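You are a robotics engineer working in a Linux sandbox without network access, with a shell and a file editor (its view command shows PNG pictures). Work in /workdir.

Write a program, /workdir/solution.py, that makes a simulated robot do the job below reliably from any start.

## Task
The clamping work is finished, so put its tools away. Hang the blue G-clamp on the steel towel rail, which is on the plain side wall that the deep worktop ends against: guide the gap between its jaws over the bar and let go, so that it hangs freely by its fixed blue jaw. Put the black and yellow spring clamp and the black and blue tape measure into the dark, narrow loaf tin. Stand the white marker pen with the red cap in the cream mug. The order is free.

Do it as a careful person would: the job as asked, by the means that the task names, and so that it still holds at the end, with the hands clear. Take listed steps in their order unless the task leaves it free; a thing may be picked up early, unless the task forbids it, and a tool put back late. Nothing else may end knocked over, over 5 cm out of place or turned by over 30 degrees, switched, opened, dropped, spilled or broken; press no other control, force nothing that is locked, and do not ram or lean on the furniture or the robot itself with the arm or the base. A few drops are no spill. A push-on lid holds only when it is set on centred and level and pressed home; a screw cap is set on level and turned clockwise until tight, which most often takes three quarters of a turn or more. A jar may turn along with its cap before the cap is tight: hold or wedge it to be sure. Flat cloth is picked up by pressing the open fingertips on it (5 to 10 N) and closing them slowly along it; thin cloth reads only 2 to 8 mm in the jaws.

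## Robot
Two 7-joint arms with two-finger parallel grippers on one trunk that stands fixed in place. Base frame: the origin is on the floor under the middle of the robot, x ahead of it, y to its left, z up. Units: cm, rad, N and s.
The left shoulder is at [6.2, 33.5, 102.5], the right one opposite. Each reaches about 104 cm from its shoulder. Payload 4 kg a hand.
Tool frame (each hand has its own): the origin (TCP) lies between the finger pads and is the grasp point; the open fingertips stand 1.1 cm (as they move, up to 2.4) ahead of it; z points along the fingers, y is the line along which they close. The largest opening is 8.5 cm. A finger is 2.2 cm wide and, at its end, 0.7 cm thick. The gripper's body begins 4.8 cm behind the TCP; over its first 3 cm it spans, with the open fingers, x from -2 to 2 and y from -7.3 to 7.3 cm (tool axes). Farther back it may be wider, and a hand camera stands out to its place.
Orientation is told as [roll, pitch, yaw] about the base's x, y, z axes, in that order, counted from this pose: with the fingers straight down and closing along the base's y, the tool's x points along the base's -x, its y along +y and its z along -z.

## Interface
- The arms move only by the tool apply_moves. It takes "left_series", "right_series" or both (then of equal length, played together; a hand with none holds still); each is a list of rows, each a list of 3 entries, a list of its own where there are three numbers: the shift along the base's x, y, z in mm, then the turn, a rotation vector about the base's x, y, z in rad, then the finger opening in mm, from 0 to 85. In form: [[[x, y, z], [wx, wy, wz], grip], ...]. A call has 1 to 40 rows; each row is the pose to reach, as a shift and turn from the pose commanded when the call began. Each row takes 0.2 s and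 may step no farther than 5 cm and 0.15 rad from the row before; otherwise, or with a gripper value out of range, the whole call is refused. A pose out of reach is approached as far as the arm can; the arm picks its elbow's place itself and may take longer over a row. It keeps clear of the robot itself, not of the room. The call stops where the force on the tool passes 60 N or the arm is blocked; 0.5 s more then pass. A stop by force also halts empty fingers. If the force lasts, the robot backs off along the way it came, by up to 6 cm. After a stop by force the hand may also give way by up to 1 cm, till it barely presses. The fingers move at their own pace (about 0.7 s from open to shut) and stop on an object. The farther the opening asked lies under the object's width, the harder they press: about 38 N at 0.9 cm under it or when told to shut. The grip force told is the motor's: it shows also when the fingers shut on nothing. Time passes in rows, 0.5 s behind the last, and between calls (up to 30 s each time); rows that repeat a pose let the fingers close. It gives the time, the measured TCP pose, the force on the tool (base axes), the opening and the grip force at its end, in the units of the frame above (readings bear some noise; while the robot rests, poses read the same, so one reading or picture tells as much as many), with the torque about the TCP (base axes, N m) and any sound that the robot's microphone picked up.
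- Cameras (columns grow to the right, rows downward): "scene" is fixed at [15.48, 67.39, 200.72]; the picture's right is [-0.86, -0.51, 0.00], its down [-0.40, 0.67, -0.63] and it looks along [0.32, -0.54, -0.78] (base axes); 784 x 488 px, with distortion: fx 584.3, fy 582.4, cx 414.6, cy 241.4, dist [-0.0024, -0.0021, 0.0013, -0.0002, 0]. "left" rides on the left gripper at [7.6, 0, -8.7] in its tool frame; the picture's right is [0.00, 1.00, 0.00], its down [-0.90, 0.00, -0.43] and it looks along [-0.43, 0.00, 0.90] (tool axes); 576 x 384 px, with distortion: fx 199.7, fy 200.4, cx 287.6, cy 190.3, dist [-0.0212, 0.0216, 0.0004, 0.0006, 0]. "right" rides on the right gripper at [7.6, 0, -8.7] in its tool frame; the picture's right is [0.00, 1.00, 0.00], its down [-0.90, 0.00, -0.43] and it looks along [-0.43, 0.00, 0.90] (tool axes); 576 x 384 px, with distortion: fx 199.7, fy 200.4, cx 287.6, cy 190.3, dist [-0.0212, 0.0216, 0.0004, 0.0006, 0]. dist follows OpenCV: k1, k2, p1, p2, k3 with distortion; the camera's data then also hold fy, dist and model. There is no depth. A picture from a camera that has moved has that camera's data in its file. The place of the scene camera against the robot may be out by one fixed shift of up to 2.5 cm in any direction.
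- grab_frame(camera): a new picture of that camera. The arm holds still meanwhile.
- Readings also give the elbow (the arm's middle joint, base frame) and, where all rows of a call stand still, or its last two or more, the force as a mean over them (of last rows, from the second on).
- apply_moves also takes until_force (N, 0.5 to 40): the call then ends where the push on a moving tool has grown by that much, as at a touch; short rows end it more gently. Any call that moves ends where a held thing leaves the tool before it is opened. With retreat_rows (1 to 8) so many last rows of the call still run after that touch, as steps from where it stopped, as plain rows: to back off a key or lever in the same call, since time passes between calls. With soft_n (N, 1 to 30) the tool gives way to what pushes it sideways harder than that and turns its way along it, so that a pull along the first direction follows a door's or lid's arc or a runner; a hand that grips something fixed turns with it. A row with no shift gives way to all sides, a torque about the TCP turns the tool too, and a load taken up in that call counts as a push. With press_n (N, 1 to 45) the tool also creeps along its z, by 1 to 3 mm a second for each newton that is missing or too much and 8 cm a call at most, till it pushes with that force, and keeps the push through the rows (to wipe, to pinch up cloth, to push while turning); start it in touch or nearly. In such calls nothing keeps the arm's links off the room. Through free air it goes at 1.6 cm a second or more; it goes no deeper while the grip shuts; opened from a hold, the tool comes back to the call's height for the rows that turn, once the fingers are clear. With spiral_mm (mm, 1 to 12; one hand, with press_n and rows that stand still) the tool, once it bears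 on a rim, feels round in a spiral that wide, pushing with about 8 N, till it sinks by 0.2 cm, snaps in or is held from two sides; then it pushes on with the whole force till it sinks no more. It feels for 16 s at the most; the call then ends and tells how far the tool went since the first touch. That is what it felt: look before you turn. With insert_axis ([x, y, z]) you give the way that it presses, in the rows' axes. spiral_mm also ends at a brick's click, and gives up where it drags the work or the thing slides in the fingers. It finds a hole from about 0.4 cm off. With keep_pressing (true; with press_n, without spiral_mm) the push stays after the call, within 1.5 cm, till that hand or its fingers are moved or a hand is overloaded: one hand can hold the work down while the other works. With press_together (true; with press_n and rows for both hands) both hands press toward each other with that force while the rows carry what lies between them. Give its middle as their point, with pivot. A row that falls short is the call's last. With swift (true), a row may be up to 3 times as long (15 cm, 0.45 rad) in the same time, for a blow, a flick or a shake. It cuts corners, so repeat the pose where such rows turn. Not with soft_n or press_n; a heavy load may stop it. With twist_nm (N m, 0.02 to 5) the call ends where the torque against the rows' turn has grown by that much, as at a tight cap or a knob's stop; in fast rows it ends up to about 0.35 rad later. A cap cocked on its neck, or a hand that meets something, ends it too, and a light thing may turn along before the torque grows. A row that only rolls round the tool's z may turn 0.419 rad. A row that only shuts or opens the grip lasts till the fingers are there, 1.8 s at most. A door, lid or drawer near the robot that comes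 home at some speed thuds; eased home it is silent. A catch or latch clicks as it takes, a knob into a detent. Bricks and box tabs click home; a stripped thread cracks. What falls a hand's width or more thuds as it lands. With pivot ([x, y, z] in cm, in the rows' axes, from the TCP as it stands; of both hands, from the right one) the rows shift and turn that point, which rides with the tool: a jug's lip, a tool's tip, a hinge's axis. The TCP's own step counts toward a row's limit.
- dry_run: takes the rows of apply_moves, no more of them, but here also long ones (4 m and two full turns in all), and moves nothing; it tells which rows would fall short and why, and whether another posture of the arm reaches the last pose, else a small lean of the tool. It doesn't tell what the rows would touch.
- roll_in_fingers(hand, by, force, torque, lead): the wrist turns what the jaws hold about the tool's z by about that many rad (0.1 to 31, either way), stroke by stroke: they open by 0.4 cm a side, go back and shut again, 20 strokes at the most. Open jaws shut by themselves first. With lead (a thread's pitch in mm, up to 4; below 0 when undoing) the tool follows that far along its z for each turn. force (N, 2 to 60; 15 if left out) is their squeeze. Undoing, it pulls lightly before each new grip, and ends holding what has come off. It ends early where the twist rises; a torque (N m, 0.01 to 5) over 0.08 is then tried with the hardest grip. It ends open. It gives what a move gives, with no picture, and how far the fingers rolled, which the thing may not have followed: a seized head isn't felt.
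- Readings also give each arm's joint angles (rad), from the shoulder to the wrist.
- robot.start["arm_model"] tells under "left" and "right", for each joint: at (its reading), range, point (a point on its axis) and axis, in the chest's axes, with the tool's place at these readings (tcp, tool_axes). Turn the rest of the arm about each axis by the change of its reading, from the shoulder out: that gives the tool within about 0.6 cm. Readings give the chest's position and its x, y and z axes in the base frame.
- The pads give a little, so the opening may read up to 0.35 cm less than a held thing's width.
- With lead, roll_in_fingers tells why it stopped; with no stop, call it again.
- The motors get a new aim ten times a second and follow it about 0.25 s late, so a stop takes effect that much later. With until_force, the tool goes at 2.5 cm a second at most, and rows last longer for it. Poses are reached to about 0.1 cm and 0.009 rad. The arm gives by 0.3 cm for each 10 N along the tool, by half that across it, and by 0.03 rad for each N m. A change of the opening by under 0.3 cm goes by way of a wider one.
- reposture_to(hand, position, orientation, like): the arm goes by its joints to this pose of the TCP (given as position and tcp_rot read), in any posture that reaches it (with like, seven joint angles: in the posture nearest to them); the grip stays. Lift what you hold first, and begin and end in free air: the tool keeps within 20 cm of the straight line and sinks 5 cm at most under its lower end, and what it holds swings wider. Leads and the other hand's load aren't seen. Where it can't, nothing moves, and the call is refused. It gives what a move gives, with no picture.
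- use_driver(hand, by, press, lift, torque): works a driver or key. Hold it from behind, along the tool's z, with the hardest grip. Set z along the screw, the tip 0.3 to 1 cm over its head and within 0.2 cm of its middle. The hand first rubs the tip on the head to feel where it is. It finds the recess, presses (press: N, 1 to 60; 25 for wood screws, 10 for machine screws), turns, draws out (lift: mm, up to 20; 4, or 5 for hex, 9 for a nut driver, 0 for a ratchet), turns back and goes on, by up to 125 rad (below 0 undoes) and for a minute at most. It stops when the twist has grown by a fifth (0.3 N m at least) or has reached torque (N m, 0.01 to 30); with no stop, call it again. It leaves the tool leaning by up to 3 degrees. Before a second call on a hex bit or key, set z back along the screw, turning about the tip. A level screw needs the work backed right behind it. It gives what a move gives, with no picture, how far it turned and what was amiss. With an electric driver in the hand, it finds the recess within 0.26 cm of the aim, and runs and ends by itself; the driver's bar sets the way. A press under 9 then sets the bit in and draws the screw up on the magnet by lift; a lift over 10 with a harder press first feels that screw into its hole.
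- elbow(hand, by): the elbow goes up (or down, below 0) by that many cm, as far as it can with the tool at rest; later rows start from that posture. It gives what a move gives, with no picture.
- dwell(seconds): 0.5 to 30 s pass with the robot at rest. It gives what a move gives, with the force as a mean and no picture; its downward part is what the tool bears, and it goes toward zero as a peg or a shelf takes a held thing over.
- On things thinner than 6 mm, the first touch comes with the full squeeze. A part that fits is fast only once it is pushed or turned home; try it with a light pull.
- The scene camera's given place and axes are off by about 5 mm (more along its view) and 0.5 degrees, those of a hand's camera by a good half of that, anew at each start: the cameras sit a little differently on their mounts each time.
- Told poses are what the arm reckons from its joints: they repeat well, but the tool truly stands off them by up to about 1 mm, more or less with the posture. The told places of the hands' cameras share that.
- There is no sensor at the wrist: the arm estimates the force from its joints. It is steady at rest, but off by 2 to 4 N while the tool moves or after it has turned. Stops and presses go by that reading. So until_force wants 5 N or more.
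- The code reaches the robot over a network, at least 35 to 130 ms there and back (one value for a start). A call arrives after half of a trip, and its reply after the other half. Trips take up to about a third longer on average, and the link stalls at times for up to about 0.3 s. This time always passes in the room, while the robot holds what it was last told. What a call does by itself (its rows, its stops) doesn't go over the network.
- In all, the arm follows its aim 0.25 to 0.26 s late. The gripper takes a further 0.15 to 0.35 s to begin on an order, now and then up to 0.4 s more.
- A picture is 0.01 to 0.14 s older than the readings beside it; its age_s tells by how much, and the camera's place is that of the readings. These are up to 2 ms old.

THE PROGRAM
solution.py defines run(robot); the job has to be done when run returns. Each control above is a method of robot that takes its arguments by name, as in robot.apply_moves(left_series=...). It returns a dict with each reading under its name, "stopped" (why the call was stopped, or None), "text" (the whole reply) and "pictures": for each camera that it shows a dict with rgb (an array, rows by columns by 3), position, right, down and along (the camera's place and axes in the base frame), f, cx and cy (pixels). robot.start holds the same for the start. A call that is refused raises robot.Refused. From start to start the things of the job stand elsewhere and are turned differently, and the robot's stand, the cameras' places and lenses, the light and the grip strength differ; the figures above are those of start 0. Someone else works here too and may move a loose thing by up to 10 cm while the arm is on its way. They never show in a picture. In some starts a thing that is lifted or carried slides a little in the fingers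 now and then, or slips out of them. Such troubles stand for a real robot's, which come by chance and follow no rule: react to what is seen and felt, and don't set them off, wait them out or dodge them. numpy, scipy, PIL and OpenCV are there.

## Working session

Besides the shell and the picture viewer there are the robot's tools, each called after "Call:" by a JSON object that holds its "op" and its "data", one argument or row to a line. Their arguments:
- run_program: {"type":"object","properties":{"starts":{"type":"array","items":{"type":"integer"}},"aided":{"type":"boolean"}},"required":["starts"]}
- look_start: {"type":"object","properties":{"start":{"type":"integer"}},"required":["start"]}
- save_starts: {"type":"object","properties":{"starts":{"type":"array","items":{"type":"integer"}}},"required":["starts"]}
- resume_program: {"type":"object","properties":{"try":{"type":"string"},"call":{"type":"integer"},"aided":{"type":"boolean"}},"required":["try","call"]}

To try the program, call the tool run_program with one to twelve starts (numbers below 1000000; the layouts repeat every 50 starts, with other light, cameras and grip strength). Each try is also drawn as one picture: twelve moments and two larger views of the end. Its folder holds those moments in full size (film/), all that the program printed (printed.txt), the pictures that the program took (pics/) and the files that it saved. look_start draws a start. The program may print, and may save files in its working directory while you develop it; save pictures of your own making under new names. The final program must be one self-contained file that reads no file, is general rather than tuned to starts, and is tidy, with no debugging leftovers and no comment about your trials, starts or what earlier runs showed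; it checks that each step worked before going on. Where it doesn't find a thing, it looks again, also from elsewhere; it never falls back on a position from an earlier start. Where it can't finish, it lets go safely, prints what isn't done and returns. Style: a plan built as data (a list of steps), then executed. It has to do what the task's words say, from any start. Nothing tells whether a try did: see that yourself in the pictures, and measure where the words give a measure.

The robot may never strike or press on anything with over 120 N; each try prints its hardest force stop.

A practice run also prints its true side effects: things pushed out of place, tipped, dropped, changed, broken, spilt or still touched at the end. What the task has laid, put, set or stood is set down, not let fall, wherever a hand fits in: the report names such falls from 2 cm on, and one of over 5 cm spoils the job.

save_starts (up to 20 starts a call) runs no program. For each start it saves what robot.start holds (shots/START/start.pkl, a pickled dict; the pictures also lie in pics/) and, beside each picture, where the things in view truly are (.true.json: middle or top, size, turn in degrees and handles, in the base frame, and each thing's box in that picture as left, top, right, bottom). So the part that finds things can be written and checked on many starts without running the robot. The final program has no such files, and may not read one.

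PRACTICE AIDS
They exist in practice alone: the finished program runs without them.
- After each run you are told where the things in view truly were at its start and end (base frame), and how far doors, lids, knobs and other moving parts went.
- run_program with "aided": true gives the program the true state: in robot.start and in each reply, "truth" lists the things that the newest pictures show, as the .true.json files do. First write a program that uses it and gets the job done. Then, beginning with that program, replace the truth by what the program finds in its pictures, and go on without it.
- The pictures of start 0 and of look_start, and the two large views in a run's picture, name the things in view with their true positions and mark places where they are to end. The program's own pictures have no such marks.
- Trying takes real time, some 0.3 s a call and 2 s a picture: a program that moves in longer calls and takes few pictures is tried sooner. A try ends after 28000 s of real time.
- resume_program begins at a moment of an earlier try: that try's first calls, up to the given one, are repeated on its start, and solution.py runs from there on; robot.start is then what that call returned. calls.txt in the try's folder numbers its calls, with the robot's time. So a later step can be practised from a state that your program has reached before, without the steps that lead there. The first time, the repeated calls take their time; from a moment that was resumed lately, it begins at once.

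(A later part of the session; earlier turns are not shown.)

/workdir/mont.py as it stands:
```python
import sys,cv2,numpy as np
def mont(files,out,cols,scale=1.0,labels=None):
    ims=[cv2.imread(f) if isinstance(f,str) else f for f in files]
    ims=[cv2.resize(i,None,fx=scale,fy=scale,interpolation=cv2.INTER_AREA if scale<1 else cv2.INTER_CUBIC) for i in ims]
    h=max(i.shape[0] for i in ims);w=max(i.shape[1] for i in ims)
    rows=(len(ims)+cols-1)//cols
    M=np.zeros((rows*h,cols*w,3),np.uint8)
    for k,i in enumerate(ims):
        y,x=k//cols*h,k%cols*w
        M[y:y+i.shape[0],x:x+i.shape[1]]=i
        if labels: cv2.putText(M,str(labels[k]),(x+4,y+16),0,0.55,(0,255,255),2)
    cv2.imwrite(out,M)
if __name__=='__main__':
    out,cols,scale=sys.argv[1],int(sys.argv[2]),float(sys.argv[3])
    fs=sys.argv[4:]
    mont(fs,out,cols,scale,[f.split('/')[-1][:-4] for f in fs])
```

View /workdir/view/a.png

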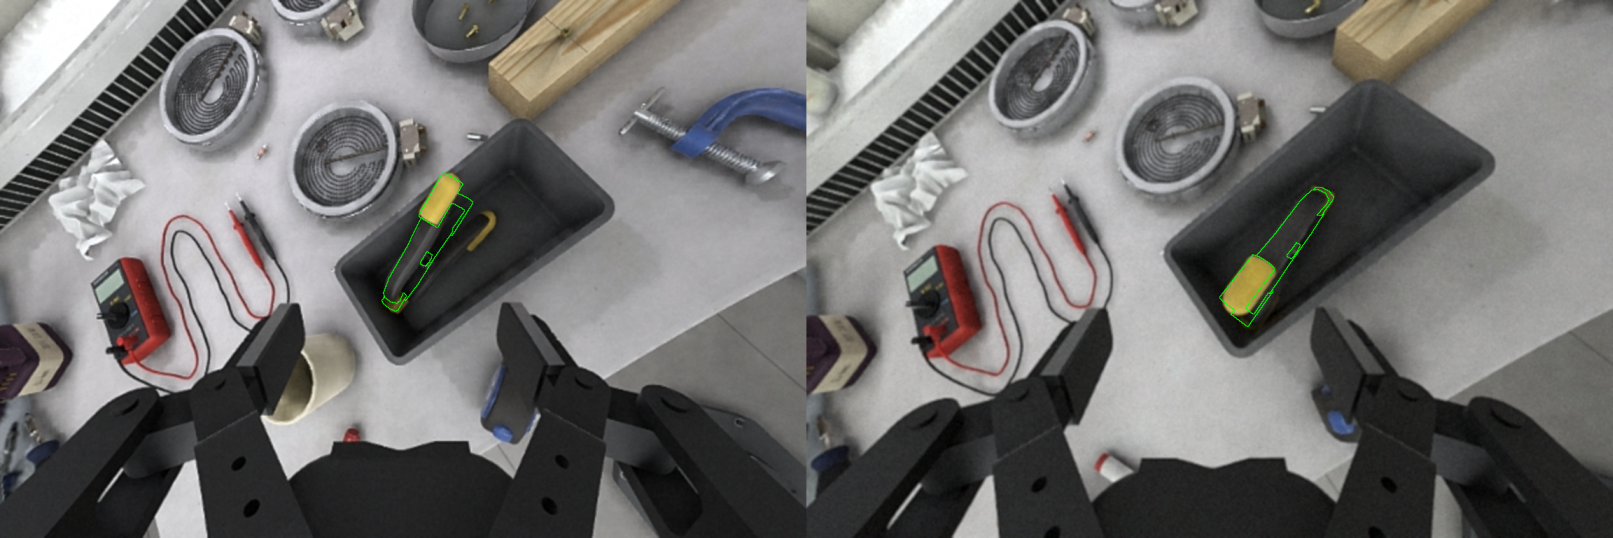

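Call:
{"op": "run_program", "data": {
  "starts": [414,415,416,417,418,419,420,421,422,423,424,425]
}}

```text
start 414: the program ran to its end; ended at 496 s after 198 calls; force stops 0; side effects: none; picture: runs/044_start414/film.png
truly, at the start (base frame, cm): spring clamp middle [56.7, 0.3, 91.3], turned -14.0 degrees; loaf tin middle [69.0, 20.0, 93.5], turned -90.0 degrees; tape measure middle [57.2, 26.8, 93.3], turned -106.0 degrees; marker pen middle [61.5, 40.9, 90.9], turned -154.0 degrees; mug top [68.4, 53.8, 90.7], turned 148.0 degrees; g clamp middle [62.8, -21.2, 91.3], turned 156.0 degrees; towel rail top [15.0, -57.5, 110.7], turned -90.0 degrees
truly, at the end (base frame, cm): spring clamp middle [71.8, 16.8, 91.6], turned -85.0 degrees; loaf tin middle [68.9, 19.5, 93.5], turned -90.0 degrees; tape measure middle [68.5, 28.1, 93.7], turned -178.0 degrees; marker pen middle [68.8, 53.5, 97.4], turned -10.0 degrees; g clamp middle [16.1, -58.1, 103.2], turned 137.0 degrees; towel rail top [15.0, -57.5, 110.7], turned -90.0 degrees
truly, parts that move: spare battery release button turns from 0 (shut) to 14 (open) degrees: -0 at the start, -0 to -0 on the way, -0 at the end; spray bottle trigger turns from 0 (shut) to 20 (open) degrees: -0 at the start, -0 to -0 on the way, -0 at the end; top tool drawer slides from 0 (shut) to 420 (open) mm: 0 at the start, 0 to 0 on the way, 0 at the end; second tool drawer slides from 0 (shut) to 420 (open) mm: 0 at the start, 0 to 0 on the way, 0 at the end; meter dial turns from 0 (shut) to 165 (open) degrees: 0 at the start, 0 to 0 on the way, 0 at the end
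All the tools are put away.

start 415: the program ran to its end; ended at 387 s after 166 calls; force stops 0; side effects: none; picture: runs/044_start415/film.png
truly, at the start (base frame, cm): spring clamp middle [47.9, 47.8, 91.2], turned -45.0 degrees; loaf tin middle [48.8, 63.0, 93.5], turned -45.0 degrees; tape measure middle [29.9, 60.9, 93.3], turned -143.0 degrees; marker pen middle [21.7, 72.2, 90.9], turned -1.0 degrees; mug top [26.8, 88.0, 90.7], turned -135.0 degrees; g clamp middle [66.5, 32.8, 91.3], turned 173.0 degrees; towel rail top [65.4, -30.0, 110.7], turned -45.0 degrees
truly, at the end (base frame, cm): spring clamp middle [45.3, 64.2, 91.6], turned 132.0 degrees; loaf tin middle [48.6, 63.1, 93.5], turned -45.0 degrees; tape measure middle [53.6, 57.2, 93.7], turned -137.0 degrees; marker pen middle [26.9, 87.7, 97.4], turned 0.0 degrees; mug top [26.8, 88.0, 90.7], turned -135.0 degrees; g clamp middle [73.4, -22.6, 103.2], turned -78.0 degrees; towel rail top [65.4, -30.0, 110.7], turned -45.0 degrees
truly, parts that move: spare battery release button turns from 0 (shut) to 14 (open) degrees: -0 at the start, -0 to -0 on the way, -0 at the end; spray bottle trigger turns from 0 (shut) to 20 (open) degrees: -0 at the start, -0 to -0 on the way, -0 at the end; top tool drawer slides from 0 (shut) to 420 (open) mm: 0 at the start, 0 to 0 on the way, 0 at the end; second tool drawer slides from 0 (shut) to 420 (open) mm: 0 at the start, 0 to 0 on the way, 0 at the end; meter dial turns from 0 (shut) to 165 (open) degrees: 0 at the start, 0 to 0 on the way, 0 at the end
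All the tools are put away.

start 416: the program ran to its end; ended at 470 s after 201 calls; force stops 0; side effects: none; picture: runs/044_start416/film.png
truly, at the start (base frame, cm): spring clamp middle [61.9, 14.5, 91.2], turned 74.0 degrees; loaf tin middle [74.0, 25.0, 93.5], turned -90.0 degrees; tape measure middle [58.8, 29.6, 93.3], turned 84.0 degrees; marker pen middle [59.8, 62.8, 90.9], turned 172.0 degrees; mug top [68.9, 47.2, 90.7], turned 41.0 degrees; g clamp middle [64.8, -4.7, 91.3], turned 144.0 degrees; towel rail top [20.0, -52.5, 110.7], turned -90.0 degrees
truly, at the end (base frame, cm): spring clamp middle [76.6, 22.1, 91.6], turned -89.0 degrees; loaf tin middle [74.0, 25.0, 93.5], turned -90.0 degrees; tape measure middle [74.1, 31.8, 93.7], turned -175.0 degrees; marker pen middle [69.2, 48.4, 97.4], turned 61.0 degrees; mug top [68.9, 47.2, 90.7], turned 41.0 degrees; g clamp middle [21.5, -53.2, 103.2], turned 131.0 degrees; towel rail top [20.0, -52.5, 110.7], turned -90.0 degrees
truly, parts that move: spare battery release button turns from 0 (shut) to 14 (open) degrees: -0 at the start, -0 to -0 on the way, -0 at the end; top tool drawer slides from 0 (shut) to 420 (open) mm: 0 at the start, 0 to 0 on the way, 0 at the end; meter dial turns from 0 (shut) to 165 (open) degrees: 0 at the start, 0 to 0 on the way, 0 at the end; spray bottle trigger turns from 0 (shut) to 20 (open) degrees: -0 at the start, -0 to -0 on the way, -0 at the end
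All the tools are put away.

start 417: the program ran to its end; ended at 440 s after 186 calls; force stops 0; side effects: none; picture: runs/044_start417/film.png
truly, at the start (base frame, cm): spring clamp middle [66.4, 13.9, 91.2], turned 145.0 degrees; loaf tin middle [62.9, 34.6, 93.5], turned -45.0 degrees; tape measure middle [49.5, 33.1, 93.3], turned -39.0 degrees; marker pen middle [45.3, 41.6, 90.9], turned 53.0 degrees; mug top [41.9, 54.0, 90.7], turned -45.0 degrees; g clamp middle [86.8, -2.0, 91.3], turned 114.0 degrees; towel rail top [79.5, -58.3, 110.7], turned -45.0 degrees
truly, at the end (base frame, cm): spring clamp middle [63.3, 30.8, 91.7], turned 139.0 degrees; loaf tin middle [62.9, 34.6, 93.5], turned -45.0 degrees; tape measure middle [57.1, 35.8, 95.7], turned -49.0 degrees; marker pen middle [41.6, 52.3, 97.2], turned -94.0 degrees; g clamp middle [79.9, -58.6, 103.2], turned -49.0 degrees; towel rail top [79.5, -58.3, 110.7], turned -45.0 degrees; mug middle [43.2, 52.7, 94.7], turned -45.0 degrees
truly, parts that move: spare battery release button turns from 0 (shut) to 14 (open) degrees: -0 at the start, -0 to -0 on the way, -0 at the end; meter dial turns from 0 (shut) to 165 (open) degrees: 0 at the start, 0 to 0 on the way, 0 at the end; top tool drawer slides from 0 (shut) to 420 (open) mm: 0 at the start, 0 to 0 on the way, 0 at the end; second tool drawer slides from 0 (shut) to 420 (open) mm: 0 at the start, 0 to 0 on the way, 0 at the end; spray bottle trigger turns from 0 (shut) to 20 (open) degrees: -0 at the start, -0 to -0 on the way, -0 at the end
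All the tools are put away.

start 418: the program ran to its end; ended at 450 s after 193 calls; force stops 0; side effects: none; picture: runs/044_start418/film.png
truly, at the start (base frame, cm): spring clamp middle [47.9, 40.7, 91.2], turned -45.0 degrees; loaf tin middle [48.8, 55.9, 93.5], turned -45.0 degrees; tape measure middle [34.8, 53.9, 93.3], turned -49.0 degrees; marker pen middle [17.6, 79.9, 90.9], turned -20.0 degrees; g clamp middle [66.7, 26.4, 91.3], turned 3.0 degrees; towel rail top [65.4, -37.1, 110.7], turned -45.0 degrees; mug middle [32.6, 67.3, 94.7], turned 52.0 degrees; 13 amp fuse middle [45.1, 71.7, 90.3], turned 35.0 degrees
truly, at the end (base frame, cm): spring clamp middle [46.2, 57.6, 91.6], turned 127.0 degrees; loaf tin middle [49.0, 56.2, 93.5], turned -45.0 degrees; tape measure middle [55.2, 49.9, 93.7], turned -135.0 degrees; marker pen middle [31.6, 66.1, 97.4], turned -11.0 degrees; g clamp middle [73.4, -30.0, 103.2], turned -136.0 degrees; towel rail top [65.4, -37.1, 110.7], turned -45.0 degrees
truly, parts that move: top tool drawer slides from 0 (shut) to 420 (open) mm: 0 at the start, 0 to 0 on the way, 0 at the end; meter dial turns from 0 (shut) to 165 (open) degrees: 0 at the start, 0 to 0 on the way, 0 at the end; spare battery release button turns from 0 (shut) to 14 (open) degrees: -0 at the start, -0 to -0 on the way, -0 at the end; spray bottle trigger turns from 0 (shut) to 20 (open) degrees: -0 at the start, -0 to -0 on the way, -0 at the end
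All the tools are put away.

start 419: the program ran to its end; ended at 641 s after 273 calls; force stops 0; side effects: none; picture: runs/044_start419/film.png
truly, at the start (base frame, cm): spring clamp middle [57.7, 9.8, 91.2], turned -90.0 degrees; loaf tin middle [69.0, 20.0, 93.5], turned -90.0 degrees; tape measure middle [57.8, 27.4, 93.3], turned -86.0 degrees; marker pen middle [63.5, 44.7, 90.9], turned -57.0 degrees; mug top [60.4, 63.3, 90.7], turned -36.0 degrees; g clamp middle [63.0, -13.6, 91.3], turned -2.0 degrees; towel rail top [15.0, -57.5, 110.7], turned -90.0 degrees
truly, at the end (base frame, cm): spring clamp middle [68.1, 23.0, 91.6], turned 82.0 degrees; loaf tin middle [69.0, 20.0, 93.5], turned -90.0 degrees; tape measure middle [68.2, 11.4, 93.7], turned -4.0 degrees; marker pen middle [61.8, 62.3, 97.2], turned -39.0 degrees; g clamp middle [15.2, -58.2, 103.2], turned 169.0 degrees; towel rail top [15.0, -57.5, 110.7], turned -90.0 degrees
truly, parts that move: spare battery release button turns from 0 (shut) to 14 (open) degrees: -0 at the start, -0 to -0 on the way, -0 at the end; meter dial turns from 0 (shut) to 165 (open) degrees: 0 at the start, 0 to 0 on the way, 0 at the end; top tool drawer slides from 0 (shut) to 420 (open) mm: 0 at the start, 0 to 0 on the way, 0 at the end
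stand the marker pen in the mug: the marker pen is no longer where it was
hang the G-clamp on the towel rail: the right arm was stopped on its way and went back
hang the G-clamp on the towel rail: the G-clamp has shifted in the fingers
All the tools are put away.

start 420: the program ran to its end; ended at 473 s after 206 calls; force stops 0; side effects: none; picture: runs/044_start420/film.png
truly, at the start (base frame, cm): spring clamp middle [69.2, 26.6, 91.2], turned -45.0 degrees; loaf tin middle [70.0, 41.7, 93.5], turned -45.0 degrees; tape measure middle [53.8, 36.8, 93.3], turned -65.0 degrees; marker pen middle [45.0, 67.0, 90.9], turned -74.0 degrees; mug top [51.9, 50.9, 90.7], turned 139.0 degrees; g clamp middle [90.7, 11.0, 91.3], turned 166.0 degrees; towel rail top [86.6, -51.3, 110.7], turned -45.0 degrees; mug middle [50.5, 52.1, 94.7], turned 139.0 degrees
truly, at the end (base frame, cm): spring clamp middle [66.5, 42.9, 91.6], turned 132.0 degrees; loaf tin middle [69.8, 41.9, 93.5], turned -45.0 degrees; tape measure middle [76.4, 35.9, 93.7], turned -134.0 degrees; marker pen middle [53.1, 49.7, 97.2], turned -40.0 degrees; mug top [51.9, 50.9, 90.7], turned 139.0 degrees; g clamp middle [79.5, -59.1, 103.2], turned -21.0 degrees; towel rail top [86.6, -51.3, 110.7], turned -45.0 degrees
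truly, parts that move: spare battery release button turns from 0 (shut) to 14 (open) degrees: -0 at the start, -0 to -0 on the way, -0 at the end; top tool drawer slides from 0 (shut) to 420 (open) mm: 0 at the start, 0 to 0 on the way, 0 at the end; second tool drawer slides from 0 (shut) to 420 (open) mm: 0 at the start, 0 to 0 on the way, 0 at the end; meter dial turns from 0 (shut) to 165 (open) degrees: 0 at the start, 0 to 0 on the way, 0 at the end; cleaning cupboard left door turns from 0 (shut) to 100 (open) degrees: 0 at the start, 0 to 0 on the way, 0 at the end
put the spring clamp into the loaf tin: the spring clamp is no longer where it was
All the tools are put away.

start 421: the program ran to its end; ended at 426 s after 162 calls; force stops 0; side effects: none; picture: runs/044_start421/film.png
truly, at the start (base frame, cm): spring clamp middle [62.7, -10.1, 91.2], turned -90.0 degrees; loaf tin middle [74.0, 0.0, 93.5], turned -90.0 degrees; tape measure middle [63.4, 6.0, 93.3], turned -79.0 degrees; marker pen middle [61.5, 35.5, 90.9], turned 92.0 degrees; mug top [73.1, 35.3, 90.7], turned -74.0 degrees; g clamp middle [68.3, -35.9, 91.3], turned -113.0 degrees; towel rail top [20.0, -77.5, 110.7], turned -90.0 degrees
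truly, at the end (base frame, cm): spring clamp middle [73.3, 1.6, 91.5], turned 81.0 degrees; loaf tin middle [74.0, 0.0, 93.5], turned -90.0 degrees; tape measure middle [71.4, 4.1, 95.3], turned -94.0 degrees; marker pen middle [73.6, 35.2, 97.4], turned 66.0 degrees; mug top [73.1, 35.3, 90.7], turned -74.0 degrees; g clamp middle [25.3, -78.2, 103.2], turned 98.0 degrees; towel rail top [20.0, -77.5, 110.7], turned -90.0 degrees
truly, parts that move: spare battery release button turns from 0 (shut) to 14 (open) degrees: -0 at the start, -0 to -0 on the way, -0 at the end; top tool drawer slides from 0 (shut) to 420 (open) mm: 0 at the start, 0 to 0 on the way, 0 at the end; second tool drawer slides from 0 (shut) to 420 (open) mm: 0 at the start, 0 to 0 on the way, 0 at the end; meter dial turns from 0 (shut) to 165 (open) degrees: 0 at the start, 0 to 0 on the way, 0 at the end
All the tools are put away.

start 422: the program ran to its end; ended at 437 s after 195 calls; force stops 0; side effects: none; picture: runs/044_start422/film.png
truly, at the start (base frame, cm): spring clamp middle [60.8, -4.0, 91.3], turned -65.0 degrees; loaf tin middle [74.0, 5.0, 93.5], turned -90.0 degrees; tape measure middle [62.8, 25.3, 93.3], turned 71.0 degrees; marker pen middle [67.1, 42.6, 90.9], turned -28.0 degrees; g clamp middle [67.0, -33.0, 91.3], turned 79.0 degrees; towel rail top [20.0, -72.5, 110.7], turned -90.0 degrees
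truly, at the end (base frame, cm): spring clamp middle [72.1, 8.0, 91.6], turned 89.0 degrees; loaf tin middle [74.0, 5.0, 93.5], turned -90.0 degrees; tape measure middle [74.3, -3.4, 93.7], turned -2.0 degrees; marker pen middle [75.2, 31.1, 97.1], turned -67.0 degrees; g clamp middle [20.2, -73.3, 103.2], turned 109.0 degrees; towel rail top [20.0, -72.5, 110.7], turned -90.0 degrees
truly, parts that move: spare battery release button turns from 0 (shut) to 14 (open) degrees: -0 at the start, -0 to -0 on the way, -0 at the end; spray bottle trigger turns from 0 (shut) to 20 (open) degrees: -0 at the start, -0 to -0 on the way, -0 at the end; top tool drawer slides from 0 (shut) to 420 (open) mm: 0 at the start, 0 to 0 on the way, 0 at the end; meter dial turns from 0 (shut) to 165 (open) degrees: 0 at the start, 0 to 0 on the way, 0 at the end
hang the G-clamp on the towel rail: the G-clamp is no longer where it was
All the tools are put away.

start 423: the program ran to its end; ended at 495 s after 213 calls; force stops 0; side effects: none; picture: runs/044_start423/film.png
truly, at the start (base frame, cm): spring clamp middle [55.9, -3.9, 91.2], turned 87.0 degrees; loaf tin middle [69.0, 10.0, 93.5], turned -90.0 degrees; tape measure middle [55.6, 17.7, 93.3], turned -46.0 degrees; marker pen middle [55.4, 27.2, 90.9], turned -4.0 degrees; mug top [64.9, 52.8, 90.7], turned 4.0 degrees; g clamp middle [62.9, -30.3, 91.3], turned -148.0 degrees; towel rail top [15.0, -67.5, 110.7], turned -90.0 degrees
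truly, at the end (base frame, cm): spring clamp middle [67.7, 7.1, 91.6], turned 85.0 degrees; loaf tin middle [69.1, 9.6, 93.5], turned -90.0 degrees; tape measure middle [68.4, 17.1, 93.7], turned 2.0 degrees; marker pen middle [65.1, 52.9, 97.4], turned -33.0 degrees; g clamp middle [16.1, -68.1, 103.2], turned 172.0 degrees; towel rail top [15.0, -67.5, 110.7], turned -90.0 degrees
truly, parts that move: top tool drawer slides from 0 (shut) to 420 (open) mm: 0 at the start, 0 to 0 on the way, 0 at the end; spare battery release button turns from 0 (shut) to 14 (open) degrees: -0 at the start, -0 to -0 on the way, -0 at the end; spray bottle trigger turns from 0 (shut) to 20 (open) degrees: -0 at the start, -0 to -0 on the way, -0 at the end; meter dial turns from 0 (shut) to 165 (open) degrees: 0 at the start, 0 to 0 on the way, 0 at the end
hang the G-clamp on the towel rail: the G-clamp is no longer where it was
All the tools are put away.

start 424: the program ran to its end; ended at 451 s after 194 calls; force stops 0; side effects: none; picture: runs/044_start424/film.png
truly, at the start (base frame, cm): spring clamp middle [51.5, 44.2, 91.2], turned -45.0 degrees; loaf tin middle [52.3, 59.4, 93.5], turned -45.0 degrees; tape measure middle [28.3, 63.0, 93.3], turned 18.0 degrees; marker pen middle [19.7, 76.2, 90.9], turned 117.0 degrees; mug top [35.8, 71.7, 90.7], turned 68.0 degrees; g clamp middle [72.7, 31.0, 91.3], turned 3.0 degrees; towel rail top [69.0, -33.6, 110.7], turned -45.0 degrees; mug middle [36.4, 73.4, 94.7], turned 68.0 degrees; 13 amp fuse middle [48.7, 75.3, 90.3], turned 35.0 degrees
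truly, at the end (base frame, cm): spring clamp middle [48.8, 60.6, 91.6], turned 134.0 degrees; loaf tin middle [52.1, 59.7, 93.5], turned -45.0 degrees; tape measure middle [56.8, 53.9, 93.7], turned 45.0 degrees; marker pen middle [35.7, 71.8, 97.4], turned 109.0 degrees; mug top [35.8, 71.7, 90.7], turned 68.0 degrees; g clamp middle [76.7, -26.7, 103.2], turned 157.0 degrees; towel rail top [69.0, -33.6, 110.7], turned -45.0 degrees
truly, parts that move: spare battery release button turns from 0 (shut) to 14 (open) degrees: -0 at the start, -0 to -0 on the way, -0 at the end; meter dial turns from 0 (shut) to 165 (open) degrees: 0 at the start, 0 to 0 on the way, 0 at the end; top tool drawer slides from 0 (shut) to 420 (open) mm: 0 at the start, 0 to 0 on the way, 0 at the end; second tool drawer slides from 0 (shut) to 420 (open) mm: 0 at the start, 0 to 0 on the way, 0 at the end; spray bottle trigger turns from 0 (shut) to 20 (open) degrees: -0 at the start, -0 to -0 on the way, -0 at the end; cleaning cupboard left door turns from 0 (shut) to 100 (open) degrees: 0 at the start, 0 to 0 on the way, 0 at the end
All the tools are put away.

start 425: the program ran to its end; ended at 1246 s after 474 calls; force stops 0; side effects: none; picture: runs/044_start425/film.png
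truly, at the start (base frame, cm): spring clamp middle [46.6, 35.1, 91.2], turned 145.0 degrees; loaf tin middle [45.2, 52.3, 93.5], turned -45.0 degrees; tape measure middle [30.6, 50.6, 93.3], turned -78.0 degrees; marker pen middle [19.4, 61.2, 90.9], turned 142.0 degrees; mug top [23.7, 70.9, 90.7], turned -44.0 degrees; g clamp middle [65.5, 21.3, 91.3], turned 136.0 degrees; towel rail top [61.9, -40.6, 110.7], turned -45.0 degrees; mug middle [24.9, 69.7, 94.7], turned -44.0 degrees; 13 amp fuse middle [41.6, 68.2, 90.3], turned 35.0 degrees; flat bit middle [60.0, 52.6, 90.3], turned -5.0 degrees; left batten screw middle [68.9, 44.9, 93.2], turned -45.0 degrees; scorched heating element middle [56.3, 68.4, 91.4], turned -75.0 degrees
truly, at the end (base frame, cm): spring clamp middle [49.2, 52.1, 91.6], turned -44.0 degrees; loaf tin middle [45.3, 52.4, 93.5], turned -45.0 degrees; tape measure middle [42.2, 56.8, 93.3], turned -28.0 degrees; marker pen middle [19.4, 61.2, 90.9], turned 142.0 degrees; mug top [23.7, 70.9, 90.7], turned -44.0 degrees; g clamp middle [51.7, -51.5, 103.2], turned -44.0 degrees; towel rail top [61.9, -40.6, 110.7], turned -45.0 degrees
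truly, parts that move: spare battery release button turns from 0 (shut) to 14 (open) degrees: -0 at the start, -0 to -0 on the way, -0 at the end; meter dial turns from 0 (shut) to 165 (open) degrees: 0 at the start, 0 to 0 on the way, 0 at the end; top tool drawer slides from 0 (shut) to 420 (open) mm: 0 at the start, 0 to 0 on the way, 0 at the end; second tool drawer slides from 0 (shut) to 420 (open) mm: 0 at the start, 0 to 0 on the way, 0 at the end; spray bottle trigger turns from 0 (shut) to 20 (open) degrees: -0 at the start, -0 to -0 on the way, -0 at the end
put the tape measure into the loaf tin: the tape measure left the fingers
stand the marker pen in the mug: the marker pen was never where the hand had aimed
stand the marker pen in the mug: the marker pen was never where the hand had aimed
stand the marker pen in the mug: the marker pen was never where the hand had aimed
stand the marker pen in the mug: the marker pen was never where the hand had aimed
stand the marker pen in the mug: the marker pen was never where the hand had aimed
stand the marker pen in the mug: the marker pen was never where the hand had aimed
stand the marker pen in the mug: the marker pen was never where the hand had aimed
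stand the marker pen in the mug: the marker pen was never where the hand had aimed
stand the marker pen in the mug: the marker pen was never where the hand had aimed
stand the marker pen in the mug: the marker pen was never where the hand had aimed
stand the marker pen in the mug: the marker pen was never where the hand had aimed
stand the marker pen in the mug: the marker pen was never where the hand had aimed
stand the marker pen in the mug: the marker pen was never where the hand had aimed
stand the marker pen in the mug: the marker pen was never where the hand had aimed
stand the marker pen in the mug: the marker pen was never where the hand had aimed
Not done: stand the marker pen in the mug
```

```bash
cd /workdir && cp solution.py sol_044.txt && cp -r src src_044 && ls runs/044_start425/pics | grep png | tr '\n' ' ' | cut -c1-1500; echo; sed -n 100,190p runs/044_start425/calls.txt | awk '{printf "%s:%s:%s ", $1,$2,substr($4,1,5)}'; echo; cat runs/044_start419/printed.txt; grep -n -i "stop" runs/044_start419/calls.txt | head
```

```text
000_left.png 000_right.png 000_scene.png 001_scene.png 012_scene.png 014_right.png 017_right.png 021_right.png 023_left.png 027_left.png 032_left.png 035_left.png 040_left.png 044_left.png 051_left.png 060_left.png 061_right.png 068_left.png 069_right.png 070_scene.png 076_left.png 082_left.png 086_left.png 097_left.png 099_left.png 100_scene.png 102_left.png 105_left.png 107_left.png 113_left.png 120_left.png 121_right.png 127_left.png 128_right.png 132_left.png 139_left.png 141_left.png 145_left.png 148_left.png 153_left.png 155_left.png 158_left.png 160_left.png 162_left.png 164_left.png 167_left.png 170_left.png 173_left.png 176_left.png 178_left.png 181_left.png 185_left.png 188_left.png 191_left.png 193_left.png 196_left.png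 198_left.png 200_left.png 203_left.png 207_left.png 209_left.png 211_left.png 213_left.png 216_left.png 219_left.png 222_left.png 225_left.png 229_left.png 231_left.png 233_left.png 236_left.png 240_left.png 243_left.png 246_left.png 248_left.png 255_right.png 258_right.png 263_right.png 277_left.png 278_right.png 291_left.png 301_left.png 304_left.png 307_left.png 310_left.png 314_left.png 316_left.png 320_left.png 323_left.png 326_left.png 329_left.png 333_left.png 336_left.png 339_left.png 342_left.png 345_left.png 348_left.png 352_left.png 355_left.png 358_left.png 360_left.png 362_left.png 364_left.png 366_left.png 368_left.png 372_left.png 375_left.png 378_left.png 381_left.png 384_left.png 387_left.png 391_left.png 394_left.png 396_left.png 3

100:251.9:apply 101:257.9:apply 102:257.9:grab_ 103:258.0:grab_ 104:259.7:apply 105:262.8:apply 106:265.0:repos 107:265.1:grab_ 108:275.3:repos 109:277.0:repos 110:278.7:repos 111:282.4:repos 112:283.2:repos 113:283.3:grab_ 114:287.7:repos 115:287.7:grab_ 116:295.4:repos 117:298.1:repos 118:298.1:grab_ 119:302.9:repos 120:304.9:repos 121:304.9:grab_ 122:314.9:repos 123:317.2:repos 124:318.4:repos 125:318.5:grab_ 126:322.8:repos 127:322.9:grab_ 128:332.1:repos 129:332.2:grab_ 130:335.9:repos 131:336.0:grab_ 132:344.0:repos 133:344.1:grab_ 134:348.4:repos 135:348.4:grab_ 136:356.1:repos 137:356.1:grab_ 138:361.4:repos 139:362.8:repos 140:362.8:grab_ 141:371.4:repos 142:372.7:repos 143:372.8:grab_ 144:376.2:repos 145:376.2:grab_ 146:386.4:repos 147:386.5:grab_ 148:390.7:repos 149:393.0:repos 150:393.0:grab_ 151:401.0:repos 152:402.9:repos 153:403.0:grab_ 154:405.4:repos 155:408.4:repos 156:408.5:grab_ 157:417.1:repos 158:417.9:repos 159:418.0:grab_ 160:421.6:repos 161:421.7:grab_ 162:429.6:repos 163:429.7:grab_ 164:433.6:repos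 165:433.6:grab_ 166:442.2:repos 167:442.2:grab_ 168:445.5:repos 169:448.4:repos 170:448.5:grab_ 171:456.8:repos 172:458.8:repos 173:458.8:grab_ 174:463.2:repos 175:463.3:grab_ 176:471.9:repos 177:472.0:grab_ 178:476.0:repos 179:476.1:grab_ 180:484.8:repos 181:484.9:grab_ 182:488.7:repos 183:491.6:repos 184:491.6:grab_ 185:500.4:repos 186:502.4:repos 187:502.5:grab_ 188:505.6:repos 189:508.6:repos 190:508.7:grab_ 
stand the marker pen in the mug: the marker pen is no longer where it was
hang the G-clamp on the towel rail: the right arm was stopped on its way and went back
hang the G-clamp on the towel rail: the G-clamp has shifted in the fingers
All the tools are put away.
```

View /workdir/runs/044_start425/film.png

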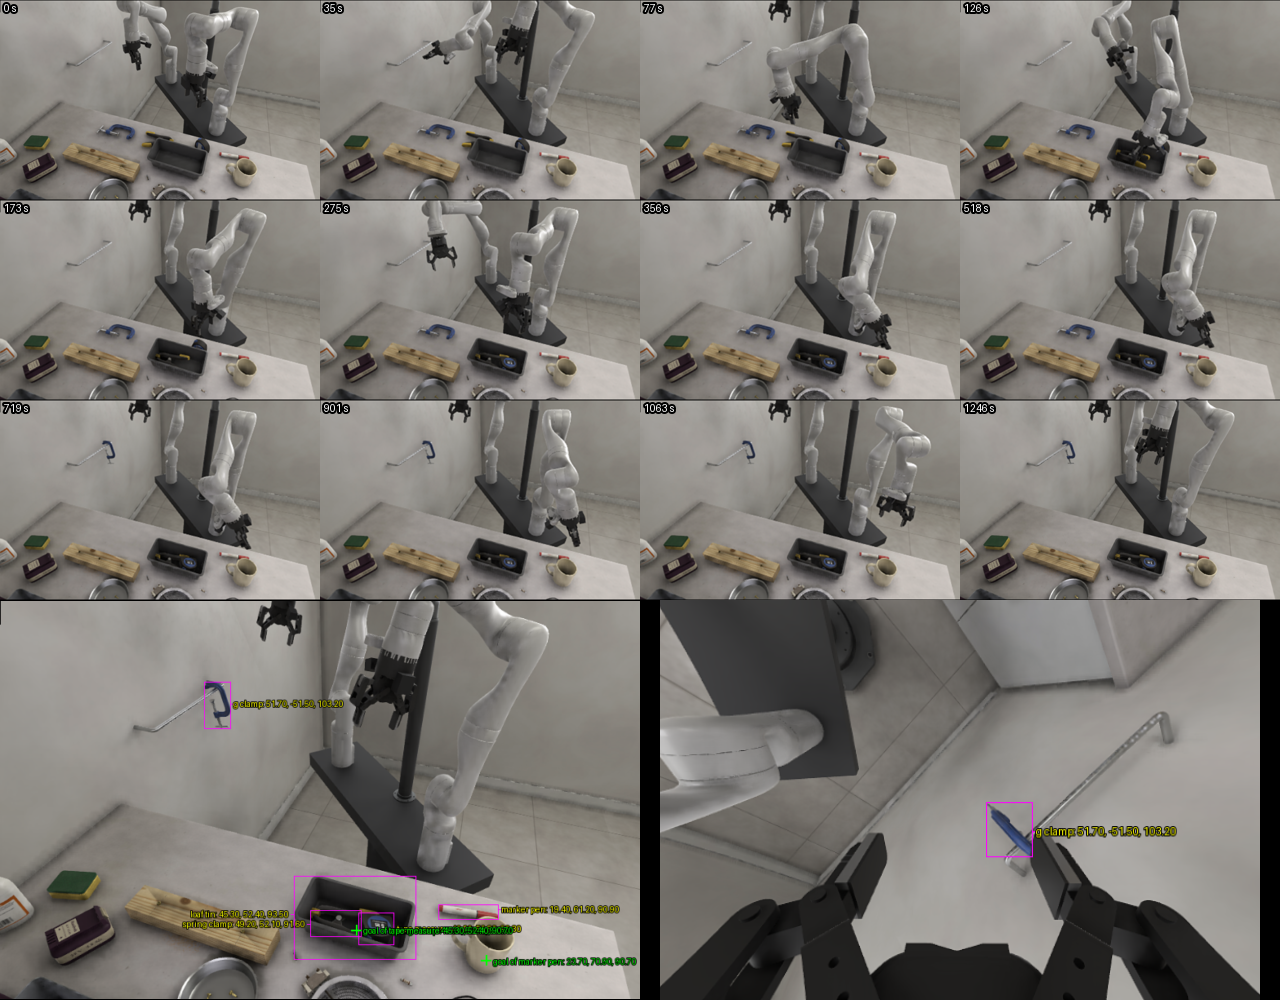

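```bash
cd /workdir && P=runs/044_start425/pics; python mont.py view/a.png 3 0.95 $P/139_left.png $P/141_left.png $P/145_left.png $P/148_left.png $P/153_left.png $P/155_left.png $P/158_left.png $P/160_left.png $P/162_left.png; cat tp1.py | head -60
```

```text
from lib import *
import warnings; warnings.simplefilter("ignore")
class Fake:
    Refused=RuntimeError
    def __init__(s,d): s.start=d
def setq(rig,h,q,w=None):
    P=rig.arms[h].chain(q)[2]; rig.readings[h+'_joint angles']=q; rig.readings[h+'_position']=P[:3,3]
    rig.readings[h+'_tcp_rot']=Rotation.from_matrix((P@FINGERS_DOWN)[:3,:3]).as_euler('xyz')
    if w is not None: rig.readings[h+'_gripper_width']=w
def lean(P): return int(round(np.degrees(np.arccos(np.clip(-P[2,2],-1,1)))))
def desc(G):
    g=inverse(G.pose); p=g[:3,3]+g[:3,2]*1.5; return '(%.1f,%.0f %s)'%(p[0],p[1],'xyz'[abs(g[:3,1]).argmax()])
def trial(s,jit=0,seed=0,only=None):
    d,T=load(s); rig=Rig(Fake(d)); sc=Scene(); rng=np.random.default_rng(seed)
    sc.poses={n:true_pose(n,T) for n in SHAPES if true_pose(n,T) is not None}
    if MUG not in sc.poses: sc.poses[MUG]=sc.poses[TIN]@shift(-25,-8,0) if (sc.poses[TIN]@shift(-25,0,0))[1,3]>sc.poses[TIN][1,3] else sc.poses[TIN]@shift(25,8,0)
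    for n in (only or []):
        if jit: a=rng.uniform(0,7); sc.poses[n]=shift(sc.poses[n][:3,3]+jit*np.array([np.cos(a),np.sin(a),0]))@turn(Z,rng.uniform(0,7))@shift(-sc.poses[n][:3,3])@sc.poses[n]
    sc.taken_from=dict(sc.poses); sc.last_seen=dict(sc.poses); sc.rail=true_pose('towel rail',T); sc.outline_bench(); pl=Planner(rig,sc); out=[]; notes=[]
    def go(st):
        o=other(st.hand)
        r=pl.route(st.hand,st.posture)
        if r is None: raise Setback('route')
        if st.hand in rig.loads and rig.loads[st.hand].name==G_CLAMP:
            W=np.concatenate([np.linspace(a,b,15) for a,b in zip(r,r[1:])]); P=rig.arms[st.hand].chain(W)[2]@rig.loads[st.hand].pose
            N=EASY_SQUEEZE*np.sqrt(pl._present_grasp(st.hand).strain(SHAPES[G_CLAMP],P)); off=sc.exposure(P)>.5; D=-rig.arms[st.hand].chain(W)[2][:,2,2]; notes.append('N%d/%d,d%.1f,M%.1f'%(N.max(),N[off].max(initial=0),D[off].max(initial=0),np.sqrt(rig.arms[st.hand].overload(*rig.arms[st.hand].chain(W)[:2],7.).max())))
        setq(rig,st.hand,st.posture); return len(r)-2
    for h in HANDS: go(pl.parked[h])
    for n,home in ((G_CLAMP,RAIL),(SPRING_CLAMP,TIN),(TAPE,TIN),(MARKER,MUG)):
        if only and n not in only: continue
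        t0=time.time(); txt=n[:2]+':'
        if only==[G_CLAMP]: [sc.poses.pop(m,None) for m in (SPRING_CLAMP,TAPE,MARKER)]
        try:
            k=0; st,G=pl.approach(n,home,k)
            while G is None:
                M=st.keys[-2]@inverse(st.keys[2]); M[2,3]=0; k+=1
                txt+='%s%s(w%.1f l%d c%.1f %dcm %ddeg) '%('DRAG' if st.width<0 else 'TURN',st.hand[0],st.width,lean(st.keys[2]),st.cost,apart(M@sc.poses[n],sc.poses[n])[0],np.degrees(yaw_of(M))); sc.poses[n]=M@sc.poses[n]
                if k>5: raise Setback('loop')
                st,G=pl.approach(n,home,k)
            h=st.hand; v=go(st)
            txt+='%s%s l%d r%d c%.1f'%(h[0].upper(),desc(G),lean(st.keys[2]),np.degrees(abs(np.arcsin(st.keys[2][2,1]))),st.cost)+(' rear%d'%np.degrees(apart(st.keys[2],st.keys[6])[1]+.01)).replace(' rear0','')
            q=st.posture
            for K in st.keys: q=rig.arms[h].follow(q,K,8)[0]
            rig.loads[h]=G; txt+=' b%.2f'%G.bite; setq(rig,h,q,st.width); del sc.poses[n]
            for k in range(3):
                st=pl.place(h,home); lim=st.cost if st else np.inf
                ho=pl.handover(h,home,lim,k==1) if lim>HANDOVER_COST+1.5 and k<2 else None
                if not ho: break
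                v+=go(ho[0]); setq(rig,other(h),rig.joints(other(h)),ho[1].opening); v+=go(ho[1]); del rig.loads[h]; setq(rig,h,rig.arms[h].follow(ho[0].posture,ho[0].keys[1])[0]); g=h; h=other(h)
                rig.loads[h]=ho[2]; setq(rig,h,rig.arms[h].follow(ho[1].posture,ho[1].keys[1])[0],ho[1].width); v+=go(pl.parked[g]); txt+=' >%s%s e%.1f'%(h[0].upper(),desc(ho[2]),sc.exposure(ho[1].keys[1]@ho[2].pose))+'(%d,%d)'%tuple((inverse(sc.bench)@ho[1].keys[1]@ho[2].pose)[[0,2],3])
            if st is None: raise Setback('no place')
            v+=go(st); P=st.keys[3]@rig.loads[h].pose; sc.poses[n]=P; sc.homes[n]=home; del rig.loads[h]
            txt+=' put l%d c%.1f'%(lean(st.keys[3]),st.cost)+(' z%.1f x%.1f yaw%d'%(P[2,3]-90,(inverse(sc.poses[TIN])@P)[0,3],np.degrees(yaw_of(inverse(sc.poses[TIN])@P))) if home==TIN else ' sk%d'%np.degrees(wrap(yaw_of(inverse(sc.rail)@P@turn(Z,np.pi/2))-np.pi/2)) if home==RAIL else '')
            if home==TIN: sc.poses[n]=flat(P[0,3],P[1,3],yaw_of(P),90.4)@SHAPES[n].rests[0]
            v+=go(pl.parked[h]); txt+=' v%d'%v
        except Setback as e: txt+=' FAIL '+str(e); rig.loads.clear(); [setq(rig,h,pl.parked[h].posture) for h in HANDS]
        out.append(txt+' %.0fs'%(time.time()-t0))
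    print(s,*out,' '.join(notes),sep=' | ',flush=True)
if __name__=='__main__':
    only=[n for n in SHAPES if n[:2] in os.environ.get('ONLY','')]
```

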